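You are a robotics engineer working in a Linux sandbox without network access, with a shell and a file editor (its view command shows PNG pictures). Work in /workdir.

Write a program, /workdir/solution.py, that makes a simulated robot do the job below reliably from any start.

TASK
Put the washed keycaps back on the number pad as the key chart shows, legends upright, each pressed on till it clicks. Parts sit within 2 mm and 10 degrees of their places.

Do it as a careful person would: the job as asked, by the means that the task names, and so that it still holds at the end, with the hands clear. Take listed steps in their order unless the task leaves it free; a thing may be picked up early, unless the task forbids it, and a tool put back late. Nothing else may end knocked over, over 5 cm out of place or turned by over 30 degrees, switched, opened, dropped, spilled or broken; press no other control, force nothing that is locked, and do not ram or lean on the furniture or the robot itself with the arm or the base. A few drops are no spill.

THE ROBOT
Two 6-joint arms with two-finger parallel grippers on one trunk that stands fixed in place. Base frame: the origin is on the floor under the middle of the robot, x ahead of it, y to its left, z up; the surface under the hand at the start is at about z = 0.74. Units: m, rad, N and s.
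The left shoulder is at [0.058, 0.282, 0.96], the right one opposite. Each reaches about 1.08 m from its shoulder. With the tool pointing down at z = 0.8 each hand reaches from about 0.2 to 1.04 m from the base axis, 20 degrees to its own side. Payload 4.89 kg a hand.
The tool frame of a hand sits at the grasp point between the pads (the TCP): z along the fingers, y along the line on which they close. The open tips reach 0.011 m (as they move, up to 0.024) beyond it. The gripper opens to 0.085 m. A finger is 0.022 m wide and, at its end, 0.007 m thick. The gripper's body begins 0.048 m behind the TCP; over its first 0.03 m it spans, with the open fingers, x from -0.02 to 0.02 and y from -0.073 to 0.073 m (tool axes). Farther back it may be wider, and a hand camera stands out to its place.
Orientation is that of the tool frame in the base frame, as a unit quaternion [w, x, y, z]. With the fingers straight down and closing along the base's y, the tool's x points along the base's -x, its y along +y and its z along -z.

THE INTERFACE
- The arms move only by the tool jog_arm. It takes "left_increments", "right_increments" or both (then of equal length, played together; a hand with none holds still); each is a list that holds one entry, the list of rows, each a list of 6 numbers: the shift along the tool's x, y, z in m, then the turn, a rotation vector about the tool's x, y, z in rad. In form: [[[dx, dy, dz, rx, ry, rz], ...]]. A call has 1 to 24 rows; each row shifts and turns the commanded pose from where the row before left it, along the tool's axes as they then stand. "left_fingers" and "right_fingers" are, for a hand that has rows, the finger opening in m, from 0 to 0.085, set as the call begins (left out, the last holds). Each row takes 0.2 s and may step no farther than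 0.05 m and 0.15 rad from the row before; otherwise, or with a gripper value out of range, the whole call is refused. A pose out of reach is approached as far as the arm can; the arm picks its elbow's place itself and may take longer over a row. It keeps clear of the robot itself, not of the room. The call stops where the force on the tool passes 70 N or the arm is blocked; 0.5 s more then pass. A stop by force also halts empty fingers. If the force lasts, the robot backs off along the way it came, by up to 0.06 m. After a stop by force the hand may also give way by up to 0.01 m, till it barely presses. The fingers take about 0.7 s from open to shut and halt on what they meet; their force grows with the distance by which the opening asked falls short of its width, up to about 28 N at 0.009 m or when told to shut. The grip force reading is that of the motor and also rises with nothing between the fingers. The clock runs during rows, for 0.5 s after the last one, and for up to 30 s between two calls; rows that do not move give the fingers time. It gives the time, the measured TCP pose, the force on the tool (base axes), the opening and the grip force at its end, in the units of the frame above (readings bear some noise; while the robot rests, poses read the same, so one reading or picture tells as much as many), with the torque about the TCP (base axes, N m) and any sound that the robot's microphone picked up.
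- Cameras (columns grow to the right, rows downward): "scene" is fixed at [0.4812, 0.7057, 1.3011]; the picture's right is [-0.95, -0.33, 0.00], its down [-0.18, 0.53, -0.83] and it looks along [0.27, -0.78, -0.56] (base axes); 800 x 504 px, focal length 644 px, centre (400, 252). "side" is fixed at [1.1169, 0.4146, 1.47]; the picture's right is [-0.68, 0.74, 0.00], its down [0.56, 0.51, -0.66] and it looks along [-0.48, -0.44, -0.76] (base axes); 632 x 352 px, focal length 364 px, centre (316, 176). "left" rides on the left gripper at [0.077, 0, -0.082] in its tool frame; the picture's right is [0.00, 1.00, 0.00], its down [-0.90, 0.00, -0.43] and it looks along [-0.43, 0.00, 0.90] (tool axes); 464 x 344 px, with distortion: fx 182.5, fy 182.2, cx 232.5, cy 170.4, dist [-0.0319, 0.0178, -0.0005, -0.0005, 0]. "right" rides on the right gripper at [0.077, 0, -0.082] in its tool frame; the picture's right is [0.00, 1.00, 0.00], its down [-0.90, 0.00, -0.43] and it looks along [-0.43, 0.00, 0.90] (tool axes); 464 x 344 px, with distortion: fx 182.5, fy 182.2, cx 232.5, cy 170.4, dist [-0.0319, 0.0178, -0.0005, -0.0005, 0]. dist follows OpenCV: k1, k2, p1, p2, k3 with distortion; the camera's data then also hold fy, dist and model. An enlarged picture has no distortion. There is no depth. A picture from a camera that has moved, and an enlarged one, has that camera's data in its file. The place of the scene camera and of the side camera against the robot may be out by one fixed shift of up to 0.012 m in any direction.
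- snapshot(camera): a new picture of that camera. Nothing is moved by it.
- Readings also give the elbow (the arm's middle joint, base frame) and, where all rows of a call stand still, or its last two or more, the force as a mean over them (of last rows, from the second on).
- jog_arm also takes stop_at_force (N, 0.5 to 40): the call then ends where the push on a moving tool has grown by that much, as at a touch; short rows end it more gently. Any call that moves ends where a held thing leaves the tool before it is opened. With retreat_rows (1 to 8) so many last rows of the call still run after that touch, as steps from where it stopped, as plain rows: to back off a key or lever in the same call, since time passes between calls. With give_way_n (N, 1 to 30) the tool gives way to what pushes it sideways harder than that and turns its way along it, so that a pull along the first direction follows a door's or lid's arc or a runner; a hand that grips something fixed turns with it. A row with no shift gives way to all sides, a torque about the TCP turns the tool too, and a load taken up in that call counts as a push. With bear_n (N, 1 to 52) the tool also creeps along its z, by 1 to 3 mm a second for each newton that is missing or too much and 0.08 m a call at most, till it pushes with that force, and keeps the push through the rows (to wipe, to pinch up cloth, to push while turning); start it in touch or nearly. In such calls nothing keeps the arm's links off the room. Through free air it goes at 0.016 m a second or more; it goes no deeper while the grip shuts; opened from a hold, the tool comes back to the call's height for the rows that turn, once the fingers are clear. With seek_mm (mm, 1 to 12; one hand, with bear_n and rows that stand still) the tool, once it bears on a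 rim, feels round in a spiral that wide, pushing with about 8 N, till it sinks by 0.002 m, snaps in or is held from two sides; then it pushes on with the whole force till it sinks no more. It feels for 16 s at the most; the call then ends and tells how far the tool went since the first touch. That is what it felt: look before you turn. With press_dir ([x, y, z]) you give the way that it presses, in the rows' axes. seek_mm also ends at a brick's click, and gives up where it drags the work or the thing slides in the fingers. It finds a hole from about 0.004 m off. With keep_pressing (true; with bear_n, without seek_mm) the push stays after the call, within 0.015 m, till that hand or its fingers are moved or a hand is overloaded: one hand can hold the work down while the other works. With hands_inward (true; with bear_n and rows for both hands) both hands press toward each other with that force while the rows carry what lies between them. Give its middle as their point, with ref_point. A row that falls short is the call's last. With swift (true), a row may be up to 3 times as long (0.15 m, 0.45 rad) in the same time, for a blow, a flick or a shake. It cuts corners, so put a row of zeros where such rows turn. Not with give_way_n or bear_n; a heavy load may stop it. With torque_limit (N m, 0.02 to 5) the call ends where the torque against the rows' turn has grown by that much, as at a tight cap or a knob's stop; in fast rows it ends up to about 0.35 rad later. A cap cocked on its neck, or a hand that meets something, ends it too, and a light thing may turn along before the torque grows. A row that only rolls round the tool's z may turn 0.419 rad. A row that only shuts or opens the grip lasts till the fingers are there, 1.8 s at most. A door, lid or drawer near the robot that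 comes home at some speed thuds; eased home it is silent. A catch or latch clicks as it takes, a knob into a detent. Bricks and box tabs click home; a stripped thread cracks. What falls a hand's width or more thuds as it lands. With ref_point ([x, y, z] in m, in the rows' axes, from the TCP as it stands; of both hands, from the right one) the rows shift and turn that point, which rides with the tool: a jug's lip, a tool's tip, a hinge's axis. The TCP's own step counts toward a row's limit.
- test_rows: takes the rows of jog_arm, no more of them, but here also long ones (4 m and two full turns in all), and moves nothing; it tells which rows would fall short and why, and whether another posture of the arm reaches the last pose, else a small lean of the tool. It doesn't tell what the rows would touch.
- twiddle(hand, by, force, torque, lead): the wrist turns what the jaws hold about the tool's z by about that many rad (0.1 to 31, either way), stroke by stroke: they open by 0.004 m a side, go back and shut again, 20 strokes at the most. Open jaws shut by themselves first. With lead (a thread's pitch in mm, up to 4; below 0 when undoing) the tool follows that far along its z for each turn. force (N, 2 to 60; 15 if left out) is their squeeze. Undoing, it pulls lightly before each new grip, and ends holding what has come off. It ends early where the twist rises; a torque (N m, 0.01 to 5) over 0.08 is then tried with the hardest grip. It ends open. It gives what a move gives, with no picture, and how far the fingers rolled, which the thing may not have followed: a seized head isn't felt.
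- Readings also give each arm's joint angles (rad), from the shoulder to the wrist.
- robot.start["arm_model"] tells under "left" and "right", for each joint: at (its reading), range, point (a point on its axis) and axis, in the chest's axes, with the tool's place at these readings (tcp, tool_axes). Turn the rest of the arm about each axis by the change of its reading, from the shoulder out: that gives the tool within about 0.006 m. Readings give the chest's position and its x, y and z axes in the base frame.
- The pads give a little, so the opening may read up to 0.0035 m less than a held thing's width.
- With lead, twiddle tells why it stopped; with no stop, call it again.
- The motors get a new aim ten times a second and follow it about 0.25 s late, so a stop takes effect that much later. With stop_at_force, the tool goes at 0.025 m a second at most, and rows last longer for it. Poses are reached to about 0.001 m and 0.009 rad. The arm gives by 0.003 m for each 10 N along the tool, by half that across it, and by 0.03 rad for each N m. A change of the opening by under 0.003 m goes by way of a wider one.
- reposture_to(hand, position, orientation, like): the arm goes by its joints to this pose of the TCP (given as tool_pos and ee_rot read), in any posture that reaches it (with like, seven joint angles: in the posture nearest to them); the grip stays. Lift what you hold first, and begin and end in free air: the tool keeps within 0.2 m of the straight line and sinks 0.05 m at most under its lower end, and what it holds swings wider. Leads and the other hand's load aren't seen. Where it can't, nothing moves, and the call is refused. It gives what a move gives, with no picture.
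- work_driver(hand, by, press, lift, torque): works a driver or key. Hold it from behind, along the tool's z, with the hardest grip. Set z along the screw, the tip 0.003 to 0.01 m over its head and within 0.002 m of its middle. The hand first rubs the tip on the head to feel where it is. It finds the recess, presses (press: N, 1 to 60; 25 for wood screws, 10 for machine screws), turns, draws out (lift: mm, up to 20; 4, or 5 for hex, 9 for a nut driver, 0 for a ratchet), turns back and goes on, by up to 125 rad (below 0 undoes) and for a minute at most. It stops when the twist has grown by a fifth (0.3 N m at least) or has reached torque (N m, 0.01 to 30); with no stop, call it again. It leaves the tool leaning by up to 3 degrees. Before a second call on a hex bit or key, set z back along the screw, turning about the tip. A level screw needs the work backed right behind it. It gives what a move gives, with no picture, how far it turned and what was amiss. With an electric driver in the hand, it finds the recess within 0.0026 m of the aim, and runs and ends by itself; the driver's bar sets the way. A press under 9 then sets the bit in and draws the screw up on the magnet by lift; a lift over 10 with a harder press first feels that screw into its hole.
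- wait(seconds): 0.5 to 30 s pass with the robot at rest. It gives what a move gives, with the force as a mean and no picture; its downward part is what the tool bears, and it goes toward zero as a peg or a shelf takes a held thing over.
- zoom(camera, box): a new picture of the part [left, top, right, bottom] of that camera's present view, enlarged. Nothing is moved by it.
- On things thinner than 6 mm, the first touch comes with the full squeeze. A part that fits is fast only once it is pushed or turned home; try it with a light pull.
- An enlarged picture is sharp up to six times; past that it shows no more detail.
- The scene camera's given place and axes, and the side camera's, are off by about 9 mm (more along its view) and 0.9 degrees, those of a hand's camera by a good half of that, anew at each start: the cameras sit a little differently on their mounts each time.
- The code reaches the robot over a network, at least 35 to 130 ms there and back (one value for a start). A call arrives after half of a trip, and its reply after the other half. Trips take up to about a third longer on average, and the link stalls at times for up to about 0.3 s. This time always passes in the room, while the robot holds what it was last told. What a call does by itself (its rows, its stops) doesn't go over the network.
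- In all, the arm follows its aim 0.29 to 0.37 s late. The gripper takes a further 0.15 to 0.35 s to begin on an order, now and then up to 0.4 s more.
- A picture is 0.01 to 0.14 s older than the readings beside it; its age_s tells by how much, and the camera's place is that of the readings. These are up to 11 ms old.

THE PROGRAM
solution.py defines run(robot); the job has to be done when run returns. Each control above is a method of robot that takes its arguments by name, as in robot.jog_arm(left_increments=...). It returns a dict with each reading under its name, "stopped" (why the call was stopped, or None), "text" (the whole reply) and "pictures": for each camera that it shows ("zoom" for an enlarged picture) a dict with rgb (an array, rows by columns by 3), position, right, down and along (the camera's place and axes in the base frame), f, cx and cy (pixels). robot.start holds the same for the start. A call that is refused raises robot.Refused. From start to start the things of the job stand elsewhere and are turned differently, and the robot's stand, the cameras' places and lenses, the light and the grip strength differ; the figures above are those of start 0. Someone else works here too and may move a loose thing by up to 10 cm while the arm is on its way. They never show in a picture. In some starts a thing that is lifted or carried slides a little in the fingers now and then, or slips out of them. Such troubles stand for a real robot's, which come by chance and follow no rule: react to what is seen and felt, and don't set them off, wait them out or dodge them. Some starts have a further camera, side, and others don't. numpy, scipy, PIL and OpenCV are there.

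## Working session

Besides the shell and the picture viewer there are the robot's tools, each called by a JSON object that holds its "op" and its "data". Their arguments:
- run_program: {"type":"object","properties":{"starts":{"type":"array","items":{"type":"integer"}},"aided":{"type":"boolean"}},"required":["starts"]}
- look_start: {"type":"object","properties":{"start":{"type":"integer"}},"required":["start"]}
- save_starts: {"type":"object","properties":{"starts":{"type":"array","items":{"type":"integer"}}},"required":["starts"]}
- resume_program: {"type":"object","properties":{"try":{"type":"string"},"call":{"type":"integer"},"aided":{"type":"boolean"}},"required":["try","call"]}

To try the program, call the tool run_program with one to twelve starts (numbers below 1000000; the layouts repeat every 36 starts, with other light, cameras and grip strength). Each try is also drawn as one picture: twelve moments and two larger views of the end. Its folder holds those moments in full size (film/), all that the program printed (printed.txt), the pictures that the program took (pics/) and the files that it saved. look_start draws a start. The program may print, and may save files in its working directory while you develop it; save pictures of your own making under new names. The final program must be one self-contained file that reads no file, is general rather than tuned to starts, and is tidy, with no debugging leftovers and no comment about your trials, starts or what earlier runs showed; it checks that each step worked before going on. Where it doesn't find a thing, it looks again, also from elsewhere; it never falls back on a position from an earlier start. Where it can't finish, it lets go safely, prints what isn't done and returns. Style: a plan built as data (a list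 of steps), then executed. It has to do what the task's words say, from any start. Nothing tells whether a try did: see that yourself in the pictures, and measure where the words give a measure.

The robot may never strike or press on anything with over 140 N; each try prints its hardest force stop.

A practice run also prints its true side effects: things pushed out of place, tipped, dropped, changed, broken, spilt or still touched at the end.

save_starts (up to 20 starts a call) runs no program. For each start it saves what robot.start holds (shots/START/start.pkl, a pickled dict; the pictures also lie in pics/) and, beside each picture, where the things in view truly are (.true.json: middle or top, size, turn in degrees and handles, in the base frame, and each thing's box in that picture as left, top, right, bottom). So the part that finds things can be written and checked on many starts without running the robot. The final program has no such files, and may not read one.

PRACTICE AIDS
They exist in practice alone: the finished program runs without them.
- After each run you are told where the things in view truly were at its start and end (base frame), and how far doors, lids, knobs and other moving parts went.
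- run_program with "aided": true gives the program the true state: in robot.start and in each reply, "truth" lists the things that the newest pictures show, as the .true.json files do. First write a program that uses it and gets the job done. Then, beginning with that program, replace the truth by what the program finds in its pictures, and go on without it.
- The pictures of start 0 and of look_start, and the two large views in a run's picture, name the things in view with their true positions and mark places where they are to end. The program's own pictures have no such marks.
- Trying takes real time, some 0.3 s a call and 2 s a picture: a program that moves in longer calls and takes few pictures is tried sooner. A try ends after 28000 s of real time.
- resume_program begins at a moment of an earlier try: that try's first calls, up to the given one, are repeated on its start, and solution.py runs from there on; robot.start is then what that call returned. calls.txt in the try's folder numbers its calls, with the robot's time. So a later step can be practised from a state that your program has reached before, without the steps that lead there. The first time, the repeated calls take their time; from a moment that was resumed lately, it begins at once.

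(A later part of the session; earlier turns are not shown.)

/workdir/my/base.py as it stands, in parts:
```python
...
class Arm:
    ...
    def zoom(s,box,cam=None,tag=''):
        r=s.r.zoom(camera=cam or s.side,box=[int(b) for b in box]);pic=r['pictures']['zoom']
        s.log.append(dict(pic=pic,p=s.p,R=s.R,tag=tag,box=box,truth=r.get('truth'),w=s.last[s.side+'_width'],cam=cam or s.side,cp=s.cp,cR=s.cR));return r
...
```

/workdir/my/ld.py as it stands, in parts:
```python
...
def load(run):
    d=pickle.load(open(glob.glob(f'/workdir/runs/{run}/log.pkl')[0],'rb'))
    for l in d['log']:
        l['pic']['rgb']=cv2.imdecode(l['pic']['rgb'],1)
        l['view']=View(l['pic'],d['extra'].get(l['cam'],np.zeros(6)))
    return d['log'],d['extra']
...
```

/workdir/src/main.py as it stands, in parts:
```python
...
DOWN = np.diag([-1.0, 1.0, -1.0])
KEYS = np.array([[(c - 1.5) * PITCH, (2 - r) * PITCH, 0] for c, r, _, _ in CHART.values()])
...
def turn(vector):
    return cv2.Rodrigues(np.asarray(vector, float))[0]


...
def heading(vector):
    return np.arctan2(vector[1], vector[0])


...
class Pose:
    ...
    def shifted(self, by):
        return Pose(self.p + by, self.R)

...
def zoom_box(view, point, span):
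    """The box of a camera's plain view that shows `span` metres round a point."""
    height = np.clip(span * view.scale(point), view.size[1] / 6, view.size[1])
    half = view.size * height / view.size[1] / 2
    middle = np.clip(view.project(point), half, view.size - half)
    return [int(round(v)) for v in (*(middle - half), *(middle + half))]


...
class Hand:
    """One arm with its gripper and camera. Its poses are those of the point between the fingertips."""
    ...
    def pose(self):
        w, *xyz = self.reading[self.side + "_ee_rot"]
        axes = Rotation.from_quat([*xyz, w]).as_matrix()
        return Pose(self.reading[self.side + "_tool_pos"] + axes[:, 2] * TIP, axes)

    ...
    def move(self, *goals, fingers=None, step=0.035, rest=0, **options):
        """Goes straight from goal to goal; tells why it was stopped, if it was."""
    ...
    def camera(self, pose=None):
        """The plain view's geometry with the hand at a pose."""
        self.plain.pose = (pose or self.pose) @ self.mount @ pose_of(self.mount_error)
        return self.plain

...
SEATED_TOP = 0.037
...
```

```bash
cd /workdir && cat src/job.py && cat src/dbg.py && cat my/build.sh my/ld.py
```

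```text
CALIBRATION_VIEWS = [(0.22, 0, 0, 0, 0.25, 0), (0.21, 0, 0.55, 0, 0.25, 0.45), (0.21, 1.5, 0, 0.45, 0.25, 0.4),
                     (0.21, 2.2, 0, -0.4, 0.25, -0.4), (0.21, 0, 0, 0, 0.15, -0.5),
                     (0.21, -2.2, 0, 0.4, 0.25, 0.4), (0.21, -1.5, 0, -0.45, 0.25, -0.4)]
SURVEYS = [[(-0.17, -0.12), (-0.17, 0.09), (0.02, 0.1), (0.02, -0.13), (0.22, -0.12), (0.22, 0.09)]]
GRIP_DEPTH = 0.0045
CARRY = 0.06
MAP_HALF, MAP_STEP = 0.5, 0.002


@dataclass
class Grip:
    hand: Hand
    on_cap: Pose
    width: float

    @property
    def opening(self):
        return self.width + 0.012


def hand_points(opening):
    """Points on the outside of the gripper and its camera, in the frame of the fingertips."""
    rings = [(0.011, opening / 2, 0), (0.011, opening / 2 + 0.007, 0), (0.009, opening / 2 + 0.014, 0.005),
             (0.012, opening / 2 + 0.018, 0.035), (0.02, opening / 2 + 0.035, 0.05), (0.02, 0.065, 0.09),
             (0.04, 0.04, 0.1), (0.06, 0.03, 0.13), (0.05, 0.05, 0.26)]
    points = [[*sign * [x, y], -back] for x, y, back in rings for sign in SIGNS]
    camera = [[x, y, z] for x, z in ((0.063, -0.112), (0.091, -0.099), (0.104, -0.124)) for y in (-0.02, 0.02)]
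    return np.array(points + camera)


class Job:
    def __init__(self, robot):
        self.robot = robot
        self.hands = [Hand(robot, side) for side in ("left", "right")]
        self.active = None
        self.pad = None
        self.loose = {}
        self.strays = []
        self.seated = set()
        self.table_seen = np.zeros((2 * round(MAP_HALF / MAP_STEP) + 1,) * 2, bool)

    @property
    def table(self):
        return self.pad.p[2]

    def seat(self, name):
        return self.pad @ Pose(KEYS[list(CHART).index(name)] + Z * SEATED_TOP, np.eye(3))

    def park(self, hand):
        self.rise(hand)
        hand.move(Pose(hand.shoulder + [0.42, 0, 0.02], DOWN))

    def rise(self, hand, height=CARRY):
        if hand.aim.p[2] < self.table + height - 0.003:
            hand.move(hand.aim.at_height(self.table + height))

    def use(self, hand):
        if hand is not self.active:
            for other in self.hands:
                if other is not hand:
                    self.park(other)
            self.active = hand
        if not hand.calibrated:
            self.calibrate(hand)
        return hand

    def nearest_hand(self, point):
        return min(self.hands, key=lambda hand: norm(hand.shoulder - point) - 0.04 * (hand is self.active))

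    def travel(self, hand, goal, fingers=None, rest=0):
        level = self.table + CARRY
        way = [pose.at_height(level) for pose in (hand.aim, goal) if pose.p[2] < level - 0.003]
        if hand.move(*way, goal, fingers=fingers, rest=rest) or norm(hand.pose.p - goal.p) > 0.008:
            raise Trouble("the hand did not get where it was sent")

    def settle(self, hand, goal, within=0.0006):
        for _ in range(3):
            miss = goal.p - hand.pose.p
            if abs(miss).max() < within:
                return
            hand.move(Pose(hand.aim.p + miss * 0.8, goal.R @ hand.pose.R.T @ hand.aim.R))

    def view_from_above(self, point, distance, span, hand=None, **angles):
        hand = self.use(hand or self.nearest_hand(point))
        pose = hand.vantage(point, distance, **angles)
        if pose is None:
            raise Trouble("a place is too far off to look at")
        self.travel(hand, pose, fingers=0.05, rest=1)
        return hand.look(point, span)

    def find_pad(self):
        for camera, picture in self.robot.start["pictures"].items():
            view = View(picture)
            for guess in pad_guesses(view):
                close = self.robot.zoom(camera=camera, box=zoom_box(view, guess, 0.16))["pictures"]["zoom"]
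                match = match_stems(View(close), guess)
                if match:
                    self.pad = match[0]
                    self.use(self.nearest_hand(self.pad.p))
                    return
        raise Trouble("the number pad was not found")

    def calibrate(self, hand):
        pad_known = any(other.calibrated for other in self.hands)
        sightings, table_hues = [], []
        for angles in CALIBRATION_VIEWS:
            middle = self.pad.p + Z * STEM_MIDDLE
            pose = hand.vantage(middle, *angles)
            if pose is None:
                continue
            self.travel(hand, pose, fingers=0.085, rest=2)
            view = hand.look(middle, 0.12)
            match = match_stems(view, middle)
            if match:
                if not pad_known and not sightings:
                    self.pad = match[0]
                sightings.append((view, *match[1:]))
        if len(sightings) < 4:
            raise Trouble("the pad was seen from too few sides")
        hand.mount_error, self.pad, miss = fit_mount(sightings, self.pad, pad_known)
        for view, _, _ in sightings:
            view.pose = view.given @ pose_of(hand.mount_error)
            table_hues.append(hues(view)[~self.pad_cover(view, 0.01)])
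        hand.table_hue = np.median(np.concatenate(table_hues), axis=0)
        hand.calibrated = True
        print('CAL', hand.side, len(sightings), hand.mount_error, self.pad.p, round(heading(self.pad.R[:, 1]), 4), round(miss, 2), hand.table_hue)  #D
        SPY.extra[hand.side] = hand.mount_error; SPY.extra['pad'] = (self.pad.p, self.pad.R); SPY.extra['hue' + hand.side] = hand.table_hue  #D

    def pad_cover(self, view, margin=0.001):
        return cover(view, [self.pad.apply(block_corners(x + margin, y + margin, z)) for x, y, z in PAD_BLOCKS])

    def patches(self, view, level):
        warm = hues_against_table(view, self.active.table_hue)[..., 0] > level
        return outlines(view, warm & ~self.pad_cover(view), self.table + HEIGHT / 2)

    def upright_cap(self, view, near):
        """The cap that stands upright near a point, if its legend can be read."""
        readings = []
        for level in (0.07, 0.11):
            patches = [patch for patch in self.patches(view, level) if norm(patch[0] - near) < 0.02]
            if patches:
                middle, pixels = min(patches, key=lambda patch: norm(patch[0] - near))
                miss, cap = min((fit_outline([(view, pixels)], middle, size, np.eye(3), self.table)
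                                 for size in ((1, 1), (1, 2))), key=lambda fit: fit[0])
                readings.append(read_legend(view, cap))
                if readings[-1][0] > 0.85 and miss < 0.0002:
                    break
        score, cap = max(readings, key=lambda reading: reading[0], default=(0, None))
        if cap: dbg_cap(cap, 'read %.2f miss %.2f' % (score, miss * 1e3))  #D
        return cap if score > 0.75 else None

    def note_table(self, view):
        like = abs(hues_against_table(view, self.active.table_hue)).max(-1) < 0.08
        self.table_seen |= view.sample(plane_grid(self.pad, MAP_HALF, MAP_HALF, MAP_STEP), np.uint8(like) * 255) > 200

    def survey(self, places):
        for x, y in places:
            point = self.pad.apply([x, y, 0])
            hand = self.nearest_hand(point)
            yaw = wrap(heading(self.pad.R[:, 1]) - hand.outward(point))
            view = self.view_from_above(point, 0.33, 0.29, hand, yaw=yaw, ahead=0.3)
            self.note_table(view)
            for middle, _ in self.patches(view, 0.09):
                if all(norm(cap.middle - middle) > 0.012 for cap in self.loose.values()):
                    cap = self.upright_cap(hand.look(middle, 0.06), middle)
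                    if cap:
                        self.loose[cap.name] = cap
                    else:
                        print('stray', middle)  #D
        print('SURVEY missing', set(CHART) - set(self.loose))  #D
        SPY.extra['map'] = self.table_seen  #D

    def room_map(self):
        """How far each place of the map lies inside the bare table; below 0 outside of it."""
        local = plane_grid(pose_of(np.zeros(6)), MAP_HALF, MAP_HALF, MAP_STEP)
        other = np.uint8(~self.table_seen & (abs(local[..., :2]) > [0.075, 0.085]).any(-1))
        _, labels, stats, _ = cv2.connectedComponentsWithStats(other)
        other[stats[labels, 2:4].max(-1) < 0.06 / MAP_STEP] = 0
        inside, outside = (cv2.distanceTransform(mask, cv2.DIST_L2, 5) for mask in (1 - other, other))
        return (inside - outside) * MAP_STEP

    def clearance(self, points, room, but=None):
        """How far points of a hand stay from the pad and the loose caps, and from what may stand round them."""
        def from_block(local, half, top):
            return np.maximum((abs(local[:, :2]) - half).max(1), local[:, 2] - top).min()

        local = self.pad.inverse().apply(points)
        gaps = [from_block(local, block[:2], block[2]) for block in PAD_BLOCKS]
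        gaps += [from_block(cap.pose.inverse().apply(points), cap.half, 0)
                 for cap in self.loose.values() if cap is not but]
        cells = np.clip(np.round((local[:, :2] * [1, -1] + MAP_HALF) / MAP_STEP).astype(int), 0, len(room) - 1)
        overhang = np.maximum(local[:, 2] - 0.06, 0) * 0.4
        return min(gaps), (room[cells[:, 1], cells[:, 0]] + overhang).min()

    def grips(self, cap, tilts):
        """Ways to take an upright cap by its sides, each with its cost."""
        room = self.room_map()
        for hand, k, tilt in itertools.product(self.hands, range(4), tilts):
            axes = DOWN @ turn(Y * tilt)
            corner = axes @ (X * -0.011 * np.sign(tilt))
            steep = np.clip((abs(tilt) - 0.25) / 0.15, 0, 1)
            place = corner * [-0.55 * steep, 0, -0.7 - 0.3 * steep] - Z * (GRIP_DEPTH + 0.004 * steep)
            grip = Grip(hand, QUARTERS[k] @ Pose(place, axes), 2 * cap.half[1 - k % 2])
            pose = cap.pose @ grip.on_cap
            if self.can_work_at(hand, pose):
                near, round_about = self.clearance(pose.apply(hand_points(grip.opening)), room, cap)
                if near > 0.002:
                    cost = abs(tilt) * 3 + 0.1 * (hand is not self.active) + 0.02 * abs(hand.posture(pose)[2])
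                    yield cost + 100 * max(0.006 - near, 0) + 40 * max(0.01 - round_about, 0), grip

    def can_work_at(self, hand, pose):
        return hand.reaches(pose) and hand.reaches(pose.at_height(self.table + CARRY + 0.01))

    def choose_grip(self, cap):
        """A grip that takes the cap to its stem, or else one to a nearer place: (grip, that place)."""
        direct = [(cost, grip) for cost, grip in self.grips(cap, np.arange(-4, 5) * 0.06)
                  if self.can_work_at(grip.hand, self.seat(cap.name) @ grip.on_cap)]
        if direct and min(cost for cost, _ in direct) < 1.2:
            return min(direct, key=lambda option: option[0])[1], None
        for _, grip in sorted(self.grips(cap, np.arange(-7, 8) * 0.1), key=lambda option: option[0]):
            place = self.free_place(cap, grip)
            if place:
                return grip, place
        raise Trouble("no hand gets at the cap")

    def free_place(self, cap, grip):
        """A clear place on the table, in easy reach, where a grip can set the cap down."""
        room = self.room_map()
        grid = plane_grid(self.pad, MAP_HALF, MAP_HALF, MAP_STEP)[::5, ::5]
        space = np.minimum(room[::5, ::5], (abs(self.pad.inverse().apply(grid)[..., :2]) - PAD_BLOCKS[0][:2]).max(-1))
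        for other in self.loose.values():
            if other is not cap:
                space = np.minimum(space, norm((grid - other.middle)[..., :2]) - norm(other.half))
        placer = min(self.hands, key=lambda hand: norm(hand.shoulder - self.pad.p))
        cost = (norm(grid - cap.pose.p) + 20 * np.maximum(0.05 - space, 0)
                + 10 * np.maximum(norm((grid - placer.shoulder)[..., :2]) - 0.87, 0))
        for index in np.argsort(cost, axis=None)[:300:3]:
            point = grid.reshape(-1, 3)[index]
            spin = turn(Z * (grip.hand.outward(point) - grip.hand.outward(cap.pose.p)))
            place = Pose(point + Z * HEIGHT, spin @ cap.pose.R)
            pose = place @ grip.on_cap
            if self.can_work_at(grip.hand, pose):
                if self.clearance(pose.apply(hand_points(grip.opening)), room, cap)[0] > 0.008:
                    return place
        return None

    def legend_shift(self, hand, name, pose, slack=0.004):
        score, shift = match_legend(ink_on(hand.look(pose.p, 0.04), pose, slack), name)
        return score, shift

    def pick(self, cap, grip):
        hand = self.use(grip.hand)
        goal = cap.pose @ grip.on_cap
        self.travel(hand, goal.at_height(self.table + CARRY), fingers=grip.opening, rest=1)
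        seen = self.upright_cap(hand.look(cap.middle, 0.055), cap.middle)
        if not seen or seen.name != cap.name:
            raise Trouble("the cap is no longer where it was")
        self.loose[cap.name] = seen
        change = cap.pose.inverse() @ seen.pose
        if norm(change.p) > 0.003 or norm(turn_vector(change.R)) > 0.1:
            raise Trouble("the cap lies otherwise than was planned for")
        goal = seen.pose @ grip.on_cap
        hand.move(goal.shifted(Z * 0.014))
        if hand.move(goal, step=0.005, stop_at_force=6):
            raise Trouble("the fingers met something")
        self.settle(hand, goal, 0.0008)
        hand.move(fingers=0, rest=1)
        held = hand.pose.inverse() @ seen.pose
        held.p[1] = 0
        print('  gripped', hand.side, 'tilt %.2f' % np.arccos(-goal.R[2, 2]), 'w', hand.width, hand.reading[hand.side + '_finger_force'], 'held', held.p * 1e3, 'call', SPY.n, hand.reading['clock'])  #D
        if abs(hand.width - grip.width + 0.002) > 0.003:
            raise Trouble("the fingers did not get the cap")
        del self.loose[cap.name]
        return held

    def check_hold(self, hand, name, held):
        score, shift = self.legend_shift(hand, name, hand.pose @ held)
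        dbg_cap(Cap(CHART[name][2:], hand.pose @ held, name), 'hold %.2f shift %s w %.4f' % (score, (held.R @ shift * 1e3).round(1), hand.width))  #D
        if hand.width < 0.01:
            dbg_lost(self, hand, name)  #D
            raise Trouble("the cap slipped out")
        return Pose(held.apply(shift), held.R) if score > 0.6 else held

    def set_on_stem(self, hand, name, held):
        seat = self.seat(name)
        self.travel(hand, (seat @ held.inverse()).at_height(self.table + CARRY), rest=1)
        held = self.check_hold(hand, name, held)
        goal = seat @ held.inverse()
        lowest = goal.apply(hand_points(hand.width))[:, 2].min()
        goal = goal.shifted(Z * (seat.p[2] + 0.0007 - lowest))
        hand.move(goal.shifted(Z * 0.008))
        self.settle(hand, goal.shifted(Z * 0.008), 0.0009)
        hand.move(hand.aim.shifted(-Z * 0.008), step=0.004, stop_at_force=5)
        self.settle(hand, goal)
        print('  release miss', (hand.pose.p - goal.p) * 1e3, hand.force, hand.width)  #D
        hand.move(fingers=hand.width + 0.007, rest=1)
        hand.move(hand.aim.shifted(Z * 0.01))
        score, shift = self.legend_shift(hand, name, seat.shifted(Z * 0.001))
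        dbg_cap(Cap(CHART[name][2:], seat, name), 'set %.2f shift %s' % (score, (shift * 1e3).round(1)))  #D
        if score < 0.6 or norm(shift) > 0.0035:
            raise Trouble("the cap does not sit on its stem")

    def press(self, name):
        seat = self.seat(name)
        hand = self.active
        axes = hand.aim.R
        edge = axes @ X * 0.011
        edge *= -np.sign(edge[2]) * min(abs(edge[2]) / 0.0006, 1)
        goal = Pose(seat.p - edge, axes) if abs(edge[2]) > 0.0003 else Pose(seat.p, axes)
        hand.move(goal.shifted(Z * 0.008), fingers=0, rest=2)
        hand.move(goal.shifted(-Z * 0.003), step=0.004, rest=2)
        print('  press', hand.heard, 'z', round((hand.pose.p - goal.p)[2] * 1e3, 1), hand.force)  #D
        clicked = "snap" in hand.heard
        self.rise(hand)
        if not clicked:
            raise Trouble("no click")
        self.seated.add(name)

    def set_down(self, hand, name, held, place):
        goal = place @ held.inverse()
        self.travel(hand, goal.shifted(Z * 0.012))
        self.check_hold(hand, name, held)
        hand.move(goal, step=0.005, stop_at_force=4)
        hand.move(fingers=hand.width + 0.014, rest=1)
        self.rise(hand)
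        self.loose[name] = Cap(CHART[name][2:], place, name)
        dbg_cap(self.loose[name], 'staged')  #D

    def fit(self, name):
        for _ in range(4):
            try:
                if name not in self.loose:
                    self.survey(SURVEYS[0])
                if name not in self.loose:
                    return
                cap = self.loose[name]
                grip, place = self.choose_grip(cap)
                try:
                    held = self.pick(cap, grip)
                except Trouble:
                    if self.loose.get(name) is cap:
                        del self.loose[name]
                    raise
                if place:
                    self.set_down(grip.hand, name, held, place)
                    continue
                self.set_on_stem(grip.hand, name, held)
                self.press(name)
                return
            except Trouble as trouble:
                print('TROUBLE', name, trouble)
                self.active.move(fingers=max(self.active.width + 0.006, 0.03), rest=1)
                self.rise(self.active)


def run(robot):
    job = Job(robot)
    job.find_pad()
    job.survey(SURVEYS[0])
    for name in CHART:
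        print('FIT', name, 'call', SPY.n)  #D
        job.fit(name)
    job.view_from_above(job.pad.p + Z * SEATED_TOP, 0.22, 0.11)
    job.park(job.active)
    dbg_end(job)  #D


import pickle, time
np.set_printoptions(suppress=True, linewidth=200, precision=4)
_run = run
NAMES = dict(zip("num lock,divide,times,minus,one,two,three,four,five,six,seven,eight,nine,plus,enter,zero".split(","), "Num / x - 1 2 3 4 5 6 7 8 9 + Enter 0".split()))
class Spy:
    def __init__(s, robot):
        s.r = robot; s.start = robot.start; s.Refused = robot.Refused; s.log = []; s.n = 0; s.truth = {}; s.note(robot.start); s.extra = {}; s.last = robot.start; s.tag = ''
    def note(s, r):
        for t in r.get('truth') or []:
            s.truth[NAMES.get(t['name'].replace(' keycap', ''), t['name'])] = t
    def __getattr__(s, name):
        def call(**k):
            r = getattr(s.r, name)(**k); s.n += 1; s.note(r)
            if name == 'zoom':
                import sys
                f = sys._getframe(1); st = []
                while f and len(st) < 6: st.append(f.f_code.co_name); f = f.f_back
                pic = dict(r['pictures']['zoom']); pic['rgb'] = cv2.imencode('.png', pic['rgb'])[1]
                s.log.append(dict(n=s.n, cam=k['camera'], pic=pic, truth=dict(s.truth), stack=st, tag=s.tag, reading={a: b for a, b in s.last.items() if a.startswith(('left', 'right', 'clock'))}))
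            elif 'clock' in r:
                s.last = r
                ex = [l for l in r['text'].split('\n') if not l.startswith(('left_', 'right_', 'clock', 'chest', 'left joints', 'right joints'))]
                if ex and ex != ['heard: snap']: print('   >> call', s.n, r['clock'], ' | '.join(ex))
            return r
        return call
def run(robot):
    global SPY
    SPY = Spy(robot); t = time.time()
    try: _run(SPY)
    finally:
        pickle.dump(dict(log=SPY.log, extra=SPY.extra), open('log.pkl', 'wb')); print('real', round(time.time() - t), 'cpu', round(time.process_time()))
def dbg_cap(cap, text):
    t = SPY.truth.get(cap.name)
    if t: text += ' | true-est %s yaw %.0f tilt %s' % (((t['centre'] - cap.middle) * 1e3).round(1), np.degrees(wrap(np.radians(t['yaw']) - heading(cap.pose.R[:, 0]))), t['tilt'])
    else: text += ' | at %s' % cap.middle
    print('  ', SPY.n, cap.name, text)
def dbg_lost(job, hand, name):
    print('LOST', name, SPY.truth.get(name))
def dbg_end(job):
    print('END not seated', set(CHART) - job.seated)
cd /workdir; (cat src/core.py; echo; echo; cat src/legends.py src/caps.py src/job.py) > src/main.py; cat src/main.py src/dbg.py > solution.py; python3 -c "import solution"
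import sys,pickle,glob,os;sys.path.insert(0,'/workdir/src');sys.path.insert(0,'/workdir/my')
if os.path.exists('/workdir/src/main.py'): from main import *
else: from core import *
from tile import tile
np.set_printoptions(suppress=True, linewidth=200, precision=4)
def load(run):
    d=pickle.load(open(glob.glob(f'/workdir/runs/{run}/log.pkl')[0],'rb'))
    for l in d['log']:
        l['pic']['rgb']=cv2.imdecode(l['pic']['rgb'],1)
        l['view']=View(l['pic'],d['extra'].get(l['cam'],np.zeros(6)))
    return d['log'],d['extra']
def bgr(i): return np.ascontiguousarray(i[...,::-1])
def label(i,t,s=.6):
    i=np.ascontiguousarray(i).copy();cv2.putText(i,str(t),(3,int(26*s)),0,s,(0,255,255),1 if s<.7 else 2);return i
```

```bash
cd /workdir && ls runs runs/008_start0 && cat runs/008_start0/printed.txt | cut -c1-220 && tail -5 runs/008_start0/calls.txt | cut -c1-200; nproc
```

```text
runs:
003_start0
004_start0
005_start0
006_start0
007_start0
007_start11
007_start13
008_start0

runs/008_start0:
calls.txt
film
film.png
log.pkl
pics
printed.txt
solution.py
CAL left 7 [-0.0004 -0.0003 -0.0056  0.0061  0.0113 -0.0017] [0.8199 0.0902 0.7399] -0.0002 0.25 [-0.0368  0.0339]
   19 2 read 0.99 miss 0.16 | true-est [0.5 0.1 0.1] yaw 0 tilt 0
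   20 - read 0.99 miss 0.55 | true-est [0.6 0.3 0.1] yaw -0 tilt 0
   21 0 read 0.99 miss 0.13 | true-est [-0.1  0.   0.1] yaw -0 tilt 0
   22 1 read 0.98 miss 0.17 | true-est [0.6 0.3 0.1] yaw 1 tilt 0
   23 8 read 0.99 miss 0.18 | true-est [0.2 0.1 0.1] yaw 0 tilt 0
   24 Enter read 0.98 miss 0.30 | true-est [ 0.9 -0.1  0.1] yaw 1 tilt 0
   25 / read 0.99 miss 0.68 | true-est [-0.1 -0.2  0.1] yaw 180 tilt 0
   26 + read 0.99 miss 0.64 | true-est [ 0.4 -0.4  0.1] yaw -0 tilt 0
   29 Del read 0.97 miss 0.16 | at [0.911  0.1521 0.7459]
   32 7 read 0.99 miss 0.16 | true-est [ 0.9 -0.4  0.1] yaw 1 tilt 0
   33 x read 0.98 miss 0.66 | true-est [1.1 0.6 0.1] yaw -0 tilt 0
   36 3 read 0.99 miss 0.18 | true-est [ 0.3 -0.1  0.1] yaw -0 tilt 0
   37 Num read 0.98 miss 0.70 | true-est [ 0.5 -0.1  0.1] yaw 0 tilt 0
   38 6 read 0.99 miss 0.15 | true-est [ 0.2 -0.3  0.1] yaw -0 tilt 0
   39 4 read 0.98 miss 0.16 | true-est [0.9 0.3 0.1] yaw 0 tilt 0
   40 9 read 0.99 miss 0.16 | true-est [0.4 0.3 0.1] yaw -1 tilt 0
CAL right 7 [-0.0006  0.0026  0.0061 -0.0142  0.0023  0.0037] [0.8199 0.0902 0.7399] -0.0002 0.6 [-0.1081  0.0493]
   60 Del read 0.11 miss 5.10 | at [ 0.8983 -0.2766  0.7459]
stray [ 0.8972 -0.2805  0.7459]
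   61 7 read 0.26 miss 4.95 | true-est [ 46.9 284.3   0.1] yaw -37 tilt 0
stray [ 0.8962 -0.2481  0.7459]
   62 5 read 0.98 miss 0.14 | true-est [-0.9 -0.7  0.1] yaw 0 tilt 0
SURVEY missing set()
FIT Num call 62
   65 Num read 0.98 miss 0.18 | true-est [-0.5  0.2  0.1] yaw 1 tilt 0
  gripped left tilt 0.00 w 0.0155 27.9 held [-0.2267  0.     -4.2189] call 71 103.5
   73 Num hold 0.90 shift [-0.9 -0.   0. ] w 0.0155 | true-est [ 0.1 -0.3  0.6] yaw -0 tilt 0
  release miss [-0.1022 -0.1105 -0.4549] [-0.6  0.   0. ] 0.0155
   79 Num set 0.99 shift [-0.8  0.2  0. ] | true-est [0.  0.2 1.1] yaw 0 tilt 0
  press heard: snap z -0.2 [-1.55  0.36  6.17]
FIT / call 82
   84 / read 0.99 miss 0.19 | true-est [-0.8 -0.3  0.1] yaw 180 tilt 0
  gripped left tilt 0.00 w 0.0155 27.7 held [-0.5222  0.     -4.7261] call 89 130.0
   91 / hold 0.83 shift [-0.1  0.2  0. ] w 0.0155 | true-est [0.4 0.9 0.5] yaw -179 tilt 0
  release miss [ 0.0604 -0.1465 -0.4577] [-0.2 -0.1 -0.5] 0.0155
   97 / set 0.99 shift [1.  0.5 0. ] | true-est [ 0.  -0.8  1.1] yaw -180 tilt 0
  press heard: snap z -0.2 [-0.83 -0.04  4.92]
FIT x call 100
   102 x read 0.99 miss 0.38 | true-est [-0.   0.5  0.1] yaw -0 tilt 0
  gripped left tilt 0.18 w 0.0156 27.4 held [-0.6538  0.     -3.0699] call 106 153.1
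   108 x hold 0.86 shift [-0.7 -0.5  0.1] w 0.0156 | true-est [-0.1 -0.3  0.4] yaw -1 tilt 0
  release miss [ 0.2548 -0.1692 -0.3196] [ 0.1  0.  -0.2] 0.0156
   114 x set 0.99 shift [-1.1  0.5  0. ] | true-est [0.  0.3 1.1] yaw 0 tilt 0
  press heard: snap z 0.0 [-0.7   0.57  6.6 ]
FIT - call 117
   119 - read 1.00 miss 0.19 | true-est [0.1 0.2 0.1] yaw 0 tilt 0
  gripped left tilt 0.00 w 0.0155 27.8 held [ 0.1485  0.     -4.7125] call 123 175.9
   125 - hold 0.83 shift [-0.6 -0.3 -0. ] w 0.0155 | true-est [ 0.2 -0.3  0.5] yaw 0 tilt 0
  release miss [-0.2711  0.407   0.0256] [ 0.1  0.3 -0.5] 0.0155
   132 - set 0.92 shift [-0.8  0.1  0. ] | true-est [ 0.  -0.7  1.1] yaw 6 tilt 0
  press heard: snap z -0.3 [-2.04  0.25  5.14]
FIT 7 call 135
   137 7 read 0.99 miss 0.09 | true-est [ 0.4 -0.8  0.1] yaw 0 tilt 0
  gripped left tilt 0.24 w 0.0151 28.5 held [ 0.1102  0.     -2.2798] call 141 198.2
   143 7 hold 0.95 shift [0.5 0.1 0.1] w 0.0151 | true-est [-0.6  0.  -0.1] yaw 0 tilt 0
  release miss [ 0.2487 -0.0495 -0.5067] [ 0.   0.  -0.7] 0.0151
   150 7 set 0.99 shift [0.1 0.8 0. ] | true-est [0.1 0.2 1.1] yaw -1 tilt 0
  press heard: snap z -0.2 [-1.56  0.32  6.69]
FIT 8 call 153
   155 8 read 0.99 miss 0.10 | true-est [-0.5  0.2  0.1] yaw 0 tilt 0
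  gripped left tilt 0.00 w 0.0158 27.9 held [ 0.1707  0.     -4.519 ] call 160 223.6
   162 8 hold 0.95 shift [-0.1  0.1  0. ] w 0.0158 | true-est [-0.5  0.3  0.2] yaw -0 tilt 0
  release miss [ 0.3422 -0.4448 -0.0696] [-0.2 -0.7  0.2] 0.0158
   167 8 set 0.99 shift [0.6 0.  0. ] | true-est [0.1 0.2 1.1] yaw 1 tilt 0
  press heard: snap z -0.1 [-1.15  0.35  5.57]
FIT 9 call 170
   172 9 read 0.99 miss 0.11 | true-est [-0.4  0.3  0.1] yaw -0 tilt 0
  gripped left tilt 0.00 w 0.0154 28.1 held [-0.401   0.     -4.0175] call 176 243.3
   178 9 hold 0.95 shift [-1.1 -0.2 -0. ] w 0.0154 | true-est [-0.3 -0.3  0.1] yaw 0 tilt 2
  release miss [-0.1336  0.2266  0.285 ] [ 0.3 -0.3 -0.1] 0.0154
   185 9 set 0.94 shift [1.  0.2 0. ] | true-est [ 0.1 -0.7  1.1] yaw 6 tilt 0
  press heard: snap z -0.3 [-1.51  0.43  5.5 ]
FIT + call 188
   191 + read 0.99 miss 0.18 | true-est [-0.1 -0.5  0.1] yaw -0 tilt 0
  gripped left tilt 0.00 w 0.0158 27.9 held [-0.3372  0.     -4.3222] call 195 270.2
   197 + hold 0.89 shift [-0.7  0.4 -0. ] w 0.0158 | true-est [-0.1  0.4  0.1] yaw -0 tilt 1
  release miss [ 0.3376 -0.253  -0.4108] [ 1.2 -0.9  0.1] 0.0158
   203 + set 0.99 shift [0.1 1.2 0. ] | true-est [0.6 0.3 1.1] yaw 1 tilt 0
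  press heard: snap z -0.0 [-2.64  0.8   7.01]
FIT 4 call 206
   208 4 read 1.00 miss 0.13 | true-est [0.1 0.7 0.1] yaw -0 tilt 0
  gripped left tilt 0.00 w 0.0155 27.3 held [-0.2735  0.     -4.4212] call 212 293.0
   214 4 hold 0.98 shift [-0.9  0.  -0. ] w 0.0155 | true-est [-0.5 -0.2  0.8] yaw 0 tilt 0
  release miss [ 0.4911 -0.3489  0.067 ] [ 0.  -0.9 -0.3] 0.0155
   221 4 set 0.99 shift [-0.6  0.2  0. ] | true-est [0.1 0.2 1.1] yaw -2 tilt 0
  press heard: snap z -0.2 [-1.56  0.53  7.26]
FIT 5 call 224
   227 5 read 0.99 miss 0.10 | true-est [-0.1 -0.6  0.1] yaw -0 tilt 0
  gripped right tilt 0.06 w 0.0153 27.4 held [ 0.7383  0.     -3.3431] call 231 322.8
   >> call 233 329.2 stopped in row 1 (right hand): the held thing left the tool; the commanded pose is now the measured one
TROUBLE 5 the hand did not get where it was sent
   242 Del read 0.15 miss 1.83 | at [0.8509 0.0125 0.7459]
stray [0.8513 0.0112 0.7459]
   250 7 read 0.27 miss 5.30 | true-est [-54.1 395.2  25.1] yaw -179 tilt 0
stray [ 0.8969 -0.2804  0.7459]
   251 7 read 0.26 miss 4.94 | true-est [-53.9 364.3  25.1] yaw 179 tilt 0
stray [ 0.8967 -0.2481  0.7459]
   252 7 read 0.15 miss 0.83 | true-est [-15.1 106.2  25.1] yaw 84 tilt 0
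stray [0.853  0.0137 0.7459]
SURVEY missing {'+', 'Num', '7', 'x', '/', '4', '5', '9', '8', '-'}
FIT 6 call 252
   254 6 read 0.99 miss 0.13 | true-est [-0.5 -0.4  0.1] yaw -1 tilt 0
  gripped right tilt 0.00 w 0.0156 27.6 held [-0.2294  0.     -4.52  ] call 257 364.8
   260 6 hold 0.98 shift [-0.7 -0.9  0. ] w 0.0156 | true-est [ 0.4 -0.   0.2] yaw -0 tilt 1
  release miss [-0.0603  0.3878 -0.5224] [ 0.  -0.2  0.5] 0.0156
   265 6 set 0.98 shift [-0.4 -0.4  0. ] | true-est [0.1 0.3 1.1] yaw 0 tilt 0
  press heard: snap z -0.2 [-1.05 -0.58  4.75]
FIT 1 call 268
   271 1 read 1.00 miss 0.11 | true-est [-0.1  0.3  0.1] yaw 0 tilt 0
  gripped left tilt 0.00 w 0.0157 27.0 held [-0.4331  0.     -4.119 ] call 277 396.7
   279 1 hold 0.98 shift [-0.7 -0.4 -0. ] w 0.0157 | true-est [-0.4 -0.2 -0.1] yaw 0 tilt 1
  release miss [ 0.2124  0.0436 -0.2214] [-0.5  0.2  0. ] 0.0157
   286 1 set 0.99 shift [-0.6  0.6  0. ] | true-est [0.2 0.2 1.1] yaw 0 tilt 0
  press heard: snap z -0.2 [0.13 0.9  5.94]
FIT 2 call 289
   291 2 read 0.99 miss 0.10 | true-est [ 0.1 -0.4  0.1] yaw 1 tilt 0
  gripped left tilt 0.00 w 0.0158 27.8 held [ 0.3858  0.     -5.1176] call 294 418.8
   296 2 hold 0.98 shift [-0.5 -0.2 -0. ] w 0.0158 | true-est [ 0.  -0.2  0.4] yaw 0 tilt 1
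  release miss [-0.425   0.1635 -0.2755] [-0.5 -0.3 -0.1] 0.0158
   301 2 set 0.99 shift [-0.2  0.2  0. ] | true-est [ 0.2 -0.8  1.1] yaw 0 tilt 0
  press heard: snap z -0.2 [-1.45  0.85  7.41]
FIT 3 call 304
   306 3 read 1.00 miss 0.12 | true-est [-0.5  0.3  0.1] yaw -0 tilt 0
  gripped left tilt 0.00 w 0.0157 27.7 held [-0.3928  0.     -5.1175] call 310 440.5
   >> call 311 443.0 stopped in row 10 (left hand): the held thing left the tool; the commanded pose is now the measured one
TROUBLE 3 the hand did not get where it was sent
   319 - read 0.21 miss 1.87 | true-est [ 7.  48.4 25.1] yaw -96 tilt 0
stray [0.8515 0.0113 0.7459]
   322 3 read 0.99 miss 0.14 | true-est [ 0.6 -0.3  0.1] yaw 0 tilt 0
   323 0 read 0.99 miss 0.19 | true-est [-0.   0.1  0.1] yaw -0 tilt 0
   329 7 read 0.28 miss 5.32 | true-est [-54.  395.   25.1] yaw -180 tilt 0
stray [ 0.8969 -0.2805  0.7459]
   330 7 read 0.25 miss 4.95 | true-est [-54.  364.4  25.1] yaw -180 tilt 0
stray [ 0.8966 -0.2481  0.7459]
   331 Del read 0.15 miss 0.80 | at [0.8519 0.0141 0.7459]
stray [0.8528 0.014  0.7459]
SURVEY missing {'+', 'Num', '7', 'x', '1', '6', '/', '4', '2', '5', '9', '8', '-'}
   333 3 read 0.99 miss 0.12 | true-est [ 0.1 -1.3  0.1] yaw 0 tilt 0
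  gripped right tilt 0.00 w 0.0157 27.9 held [ 0.1027  0.     -5.2178] call 337 475.1
   339 3 hold 0.99 shift [ 0.1 -0.7 -0. ] w 0.0157 | true-est [ 0.2 -0.5 -0.2] yaw 0 tilt 0
  release miss [-0.1112  0.148  -0.1225] [0.5 0.2 0.1] 0.0157
   345 3 set 0.99 shift [-0.6 -0.5  0. ] | true-est [0.2 0.3 1.1] yaw 0 tilt 0
  press heard: snap z -0.2 [-0.55 -0.43  3.23]
FIT Enter call 348
   350 Enter read 0.99 miss 0.19 | true-est [ 0.3 -0.9  0.1] yaw 1 tilt 0
  gripped right tilt 0.00 w 0.0153 28.1 held [ 0.1264  0.     -3.7194] call 354 499.8
   356 Enter hold 0.95 shift [-0.5 -0.7  0. ] w 0.0153 | true-est [ 0.6 -0.4  0.4] yaw 0 tilt 0
  release miss [-0.2976  0.4742  0.0809] [0.2 0.7 0.1] 0.0153
   362 Enter set 0.97 shift [-0.1 -0.9  0. ] | true-est [-0.3 -0.7  1.1] yaw 0 tilt 0
  press heard: snap z -0.2 [-0.95 -0.48  4.2 ]
FIT 0 call 365
   368 0 read 1.00 miss 0.11 | true-est [-0.7 -0.1  0.1] yaw -0 tilt 0
  gripped left tilt 0.00 w 0.034 28.1 held [ 0.086   0.     -3.8195] call 371 528.7
   373 0 hold 0.99 shift [-0.6 -0.2 -0. ] w 0.0340 | true-est [-0.  -0.4  0.1] yaw 0 tilt 0
  release miss [0.2281 0.0544 0.0146] [0.5 0.4 0.4] 0.034
   381 0 set 0.99 shift [ 0.2 -0.4  0. ] | true-est [ 0.2 -0.3  1.1] yaw 0 tilt 0
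  press heard: snap z -0.2 [-1.51  0.38  4.88]
FIT Del call 384
   387 Del read 0.99 miss 0.11 | at [0.9123 0.1525 0.7459]
  gripped left tilt 0.00 w 0.0157 28.1 held [ 0.4744  0.     -4.2216] call 391 559.5
   393 Del hold 0.96 shift [-0.2 -0.3  0. ] w 0.0157 | at [0.7829 0.082  0.7986]
  release miss [-0.1782  0.1402  0.0171] [-0.2  0.2 -0.5] 0.0157
   400 Del set 0.98 shift [-0.6  0.8  0. ] | at [0.7818 0.0807 0.7709]
  press heard: snap z -0.3 [-0.9   0.35  4.52]
END not seated {'5'}
real 810 cpu 18
402 572.5 s jog_arm
403 573.5 s jog_arm
404 577.2 s jog_arm
405 577.4 s zoom
406 581.1 s jog_arm
2
```

View /workdir/start0/pics/000_scene.png

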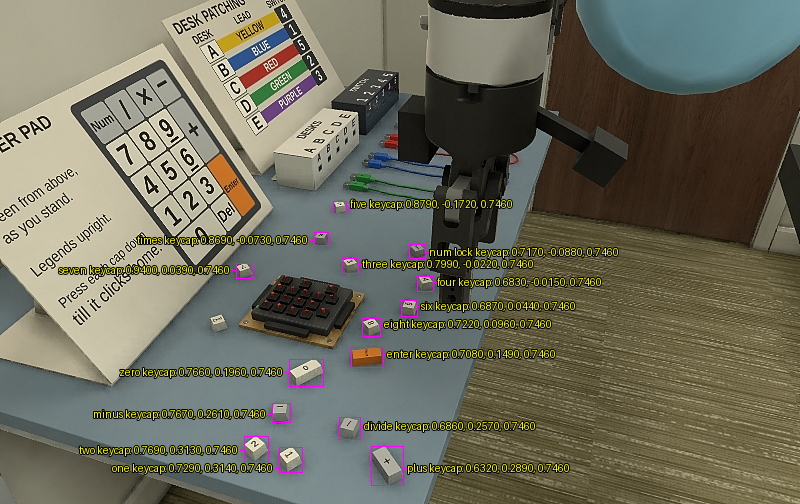

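```bash
cd /workdir && cat shots/0/pics/*scene.true.json | head -c 2500; ls shots/0 shots/0/pics; ls my
```

```text
{"time_s": 0.0, "things": [{"name": "num lock keycap", "centre": [0.717, -0.088, 0.746], "size": [0.018, 0.018, 0.012], "yaw": 136.0, "tilt": 0, "foot_top_z": [0.74, 0.752], "box": [409, 244, 425, 258]}, {"name": "divide keycap", "centre": [0.686, 0.257, 0.746], "size": [0.018, 0.018, 0.012], "yaw": -179.0, "tilt": 0, "foot_top_z": [0.74, 0.752], "box": [339, 417, 360, 439]}, {"name": "times keycap", "centre": [0.869, -0.073, 0.746], "size": [0.018, 0.018, 0.012], "yaw": -175.0, "tilt": 0, "foot_top_z": [0.74, 0.752], "box": [314, 232, 328, 245]}, {"name": "minus keycap", "centre": [0.767, 0.261, 0.746], "size": [0.018, 0.018, 0.012], "yaw": -158.0, "tilt": 0, "foot_top_z": [0.74, 0.752], "box": [272, 403, 290, 422]}, {"name": "one keycap", "centre": [0.729, 0.314, 0.746], "size": [0.018, 0.018, 0.012], "yaw": 148.0, "tilt": 0, "foot_top_z": [0.74, 0.752], "box": [279, 447, 302, 472]}, {"name": "two keycap", "centre": [0.769, 0.313, 0.746], "size": [0.018, 0.018, 0.012], "yaw": -112.0, "tilt": 0, "foot_top_z": [0.74, 0.752], "box": [244, 436, 268, 461]}, {"name": "three keycap", "centre": [0.799, -0.022, 0.746], "size": [0.018, 0.018, 0.012], "yaw": 136.0, "tilt": 0, "foot_top_z": [0.74, 0.752], "box": [342, 258, 358, 273]}, {"name": "four keycap", "centre": [0.683, -0.015, 0.746], "size": [0.018, 0.018, 0.012], "yaw": 127.0, "tilt": 0, "foot_top_z": [0.74, 0.752], "box": [417, 276, 433, 291]}, {"name": "five keycap", "centre": [0.879, -0.172, 0.746], "size": [0.018, 0.018, 0.012], "yaw": 39.0, "tilt": 0, "foot_top_z": [0.74, 0.752], "box": [333, 201, 346, 213]}, {"name": "six keycap", "centre": [0.687, 0.044, 0.746], "size": [0.018, 0.018, 0.012], "yaw":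 92.0, "tilt": 0, "foot_top_z": [0.74, 0.752], "box": [401, 300, 417, 316]}, {"name": "seven keycap", "centre": [0.94, 0.039, 0.746], "size": [0.018, 0.018, 0.012], "yaw": 52.0, "tilt": 0, "foot_top_z": [0.74, 0.752], "box": [236, 263, 252, 278]}, {"name": "eight keycap", "centre": [0.722, 0.096, 0.746], "size": [0.018, 0.018, 0.012], "yaw": -39.0, "tilt": 0, "foot_top_z": [0.74, 0.752], "box": [362, 318, 380, 336]}, {"name": "nine keycap", "centre": [0.651, -0.059, 0.746], "size": [0.018, 0.018, 0.012], "yaw": -58.0, "tilt": 0, "foot_top_z": [0.74, 0.752]}, {"name": "plus keycap", "centre": [0.632, 0.289, 0.746], "size": [0.018, 0.037, 0.012], "yaw": 49.0, "tilt": 0, "foot_top_z": [0.74, 0.752], "box": [371, 446, 403, 485]}, {"name": "enter keycap", "centre": [0.708, 0.149, 0.746], "size": [0.018, 0.037, shots/0:
pics
start.pkl

shots/0/pics:
000_left.json
000_left.png
000_left.true.json
000_right.json
000_right.png
000_right.true.json
000_scene.json
000_scene.png
000_scene.true.json
000_side.json
000_side.png
000_side.true.json
base.py
build.sh
cal1.py
layouts.pkl
ld.py
map.py
mklegends.py
reach.py
sheet.py
sheet0.png
sheet1.png
sheet2.png
simcal.py
t_guess.py
tile.py
tmpl.py
tops.pkl
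v1.png
zs.py
```

```bash
cd /workdir && sed -n 68,82p runs/008_start0/calls.txt && cat > src/exp2.py <<'EOF'


import pickle, os, time
np.set_printoptions(suppress=True, linewidth=200, precision=2)
def run(robot):
    print(os.getcwd(), os.path.exists('/workdir/shots/0/start.pkl'), list(robot.start))
    now = robot.start
    class R:
        start = pickle.load(open('/workdir/shots/0/start.pkl', 'rb'))
        def __getattr__(s, n): return getattr(robot, n)
    hand = Hand(R(), 'left'); hand.reading = now; hand.aim = hand.pose
    hand.mount_error = np.array([-0.0003,-0.0014,-0.0057, 0.0002,0.0105,-0.003])
    pad = Pose(np.array([0.82, 0.09, 0.74]), turn(Z * -np.pi / 2))
    seat = pad @ Pose(KEYS[0] + Z * SEATED_TOP, np.eye(3))
    yaw = round(heading(hand.pose.R[:, 0]) / (np.pi / 2)) * np.pi / 2
    axes = turn(Z * (yaw - np.pi)) @ DOWN
    def tr(r):
        for t in r.get('truth') or []:
            if t['name'].startswith('num'): return t['centre'], t['yaw'], t['tilt']
    def settle(goal, within=0.0006):
        for _ in range(2):
            miss = goal.p - hand.pose.p
            if abs(miss).max() < within: return
            hand.move(Pose(hand.aim.p + miss * 0.8, goal.R @ hand.pose.R.T @ hand.aim.R))
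    robot.zoom(camera='left', box=zoom_box(hand.camera(), seat.p, 0.06))
    rng = np.random.default_rng(0)
    heldx = -0.0002; depth = 0.0042
    for i in range(36):
        off = np.r_[rng.uniform(-1.3e-3, 1.3e-3, 2), 0.0007]
        extra = [0.007, 0.002][i % 2]
        goal = Pose(seat.p + off, axes)
        hand.move(goal, step=0.006, rest=1)
        at = (hand.pose.p + axes[:, 0] * heldx - seat.p - Z * depth) * 1e3
        f = hand.force; before = tr(hand.reading); w = hand.width
        hand.move(fingers=hand.width + extra, rest=3)
        print(i, 'cap off', at, 'open +', extra, 'w', w, hand.width, 'F', f, before, '->', tr(hand.reading), hand.heard)
        low = Pose(seat.p + Z * (0.001 - 0.0045), axes)
        hand.move(low, fingers=0.024, step=0.004, rest=1)
        hand.move(fingers=0, rest=1)
        heldx = (seat.p - hand.pose.p) @ axes[:, 0]; depth = seat.p[2] + 0.001 - hand.pose.p[2]
        if hand.heard: print('heard', hand.heard)
        if hand.move(low.shifted(Z * 0.008), step=0.004, stop_at_force=8): print(hand.reading['text']); break
EOF
cat src/main.py src/exp2.py > solution.py
```

```text
68 100.0 s jog_arm
69 101.0 s jog_arm
70 101.9 s jog_arm
71 103.5 s jog_arm
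72 108.2 s jog_arm
73 108.4 s zoom
74 109.4 s jog_arm
75 110.3 s jog_arm
76 111.7 s jog_arm
77 113.2 s jog_arm
78 114.2 s jog_arm
79 114.3 s zoom
80 115.7 s jog_arm
81 117.5 s jog_arm
82 118.4 s jog_arm
```

{"op": "resume_program", "data": {"try": "008_start0", "call": 72, "aided": true}}

```text
start 0: the program ran to its end; ended at 372 s after 181 calls; force stops 0; side effects: np key num is still touched; picture: runs/009_start0/film.png
truly, at the start (base frame, m): num lock keycap middle [0.717, -0.088, 0.746], turned 136.0 degrees; divide keycap middle [0.686, 0.257, 0.746], turned -179.0 degrees; times keycap middle [0.869, -0.073, 0.746], turned -175.0 degrees; minus keycap middle [0.767, 0.261, 0.746], turned -158.0 degrees; one keycap middle [0.729, 0.314, 0.746], turned 148.0 degrees; two keycap middle [0.769, 0.313, 0.746], turned -112.0 degrees; three keycap middle [0.799, -0.022, 0.746], turned 136.0 degrees; four keycap middle [0.683, -0.015, 0.746], turned 127.0 degrees; five keycap middle [0.879, -0.172, 0.746], turned 39.0 degrees; six keycap middle [0.687, 0.044, 0.746], turned 92.0 degrees; seven keycap middle [0.94, 0.039, 0.746], turned 52.0 degrees; eight keycap middle [0.722, 0.096, 0.746], turned -39.0 degrees; nine keycap middle [0.651, -0.059, 0.746], turned -58.0 degrees; plus keycap middle [0.632, 0.289, 0.746], turned 49.0 degrees; enter keycap middle [0.708, 0.149, 0.746], turned 118.0 degrees; zero keycap middle [0.766, 0.196, 0.746], turned 56.0 degrees
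truly, at the end (base frame, m): num lock keycap middle [0.858, 0.118, 0.78], turned -90.0 degrees; divide keycap middle [0.686, 0.257, 0.746], turned -179.0 degrees; times keycap middle [0.869, -0.073, 0.746], turned -175.0 degrees; minus keycap middle [0.767, 0.261, 0.746], turned -158.0 degrees; one keycap middle [0.729, 0.314, 0.746], turned 148.0 degrees; two keycap middle [0.769, 0.313, 0.746], turned -112.0 degrees; three keycap middle [0.799, -0.022, 0.746], turned 136.0 degrees; four keycap middle [0.683, -0.015, 0.746], turned 127.0 degrees; five keycap middle [0.879, -0.172, 0.746], turned 39.0 degrees; six keycap middle [0.687, 0.044, 0.746], turned 92.0 degrees; seven keycap middle [0.94, 0.039, 0.746], turned 52.0 degrees; eight keycap middle [0.722, 0.096, 0.746], turned -39.0 degrees; nine keycap middle [0.651, -0.059, 0.746], turned -58.0 degrees; plus keycap middle [0.632, 0.289, 0.746], turned 49.0 degrees; enter keycap middle [0.708, 0.149, 0.746], turned 118.0 degrees; zero keycap middle [0.766, 0.196, 0.746], turned 56.0 degrees
 open + 0.002 w 0.0151 0.0165 F [ 0.5 -0.5  0.4] ([0.86, 0.118, 0.776], -91.0, 3) -> ([0.858, 0.119, 0.772], -90.0, 0) 
20 cap off [ 0.3 -0.3 -1.2] open + 0.007 w 0.0151 0.0222 F [0.3 0.7 0. ] ([0.858, 0.118, 0.774], -90.0, 3) -> ([0.858, 0.119, 0.772], -90.0, 0) 
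21 cap off [-0.1  0.1 -4.8] open + 0.002 w 0.0155 0.0175 F [ 0.5  0.  -0.5] ([0.858, 0.119, 0.777], -90.0, 0) -> ([0.858, 0.119, 0.772], -90.0, 0) 
22 cap off [-0.8  1.8 -4.1] open + 0.007 w 0.0154 0.0223 F [-0.3  0.  -0.2] ([0.857, 0.12, 0.776], -90.0, 0) -> ([0.858, 0.119, 0.772], -89.0, 0) 
23 cap off [-1.1 -0.2 -4.8] open + 0.002 w 0.0155 0.0176 F [ 0.  -0.4 -0.2] ([0.857, 0.118, 0.776], -91.0, 1) -> ([0.858, 0.119, 0.772], -90.0, 0) 
24 cap off [-0.8  1.2 -4.1] open + 0.007 w 0.0155 0.0224 F [-0.1 -0.4  0.1] ([0.857, 0.12, 0.777], -91.0, 0) -> ([0.858, 0.119, 0.772], -90.0, 0) 
25 cap off [ 0.  -1.  -3.6] open + 0.002 w 0.0156 0.0172 F [ 0.5 -0.8  0.1] ([0.858, 0.118, 0.776], -90.0, 0) -> ([0.858, 0.118, 0.772], -90.0, 0) 
26 cap off [ 0.4 -1.8 -3.6] open + 0.007 w 0.0154 0.0223 F [ 0.2 -0.1  0. ] ([0.858, 0.117, 0.776], -90.0, 0) -> ([0.858, 0.118, 0.772], -93.0, 0) 
27 cap off [-0.2 -0.9 -3.2] open + 0.002 w 0.0154 0.0175 F [ 0.4  0.5 -0.6] ([0.858, 0.117, 0.776], -91.0, 1) -> ([0.858, 0.118, 0.772], -90.0, 0) 
28 cap off [-0.7  0.7 -3.8] open + 0.007 w 0.0154 0.0222 F [ 0.4  0.7 -0.4] ([0.857, 0.119, 0.776], -90.0, 1) -> ([0.858, 0.118, 0.772], -89.0, 0) 
29 cap off [-0.43 -1.5  -3.5 ] open + 0.002 w 0.0154 0.0172 F [ 0.5 -0.6 -0.4] ([0.857, 0.117, 0.776], -90.0, 0) -> ([0.858, 0.118, 0.772], -93.0, 0) 
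30 cap off [ 0.27 -0.7  -3.  ] open + 0.007 w 0.0155 0.0225 F [-0.5 -0.3  0.9] ([0.858, 0.118, 0.776], -91.0, 0) -> ([0.858, 0.119, 0.772], -90.0, 0) 
31 cap off [-0.93 -0.5  -3.3 ] open + 0.002 w 0.0156 0.0172 F [ 0.7 -0.7 -0.5] ([0.857, 0.118, 0.777], -90.0, 0) -> ([0.858, 0.119, 0.772], -90.0, 0) 
32 cap off [-0.23  0.1  -3.2 ] open + 0.007 w 0.0156 0.0224 F [-0.1  0.6 -0.4] ([0.858, 0.119, 0.776], -91.0, 0) -> ([0.858, 0.119, 0.772], -90.0, 0) 
33 cap off [-0.63  1.2  -2.9 ] open + 0.002 w 0.0151 0.0172 F [ 1.5 -0.6  0.4] ([0.857, 0.12, 0.776], -90.0, 0) -> ([0.858, 0.118, 0.772], -90.0, 0) 
34 cap off [-0.63 -1.8  -2.  ] open + 0.007 w 0.0154 0.0219 F [0.4 0.2 0.8] ([0.857, 0.117, 0.776], -90.0, 3) -> ([0.858, 0.118, 0.772], -93.0, 0) 
35 cap off [ 0.17  1.8  -2.  ] open + 0.002 w 0.0155 0.0171 F [-0.1 -0.2  0.3] ([0.858, 0.121, 0.777], -91.0, 0) -> ([0.858, 0.118, 0.772], -91.0, 0)
```

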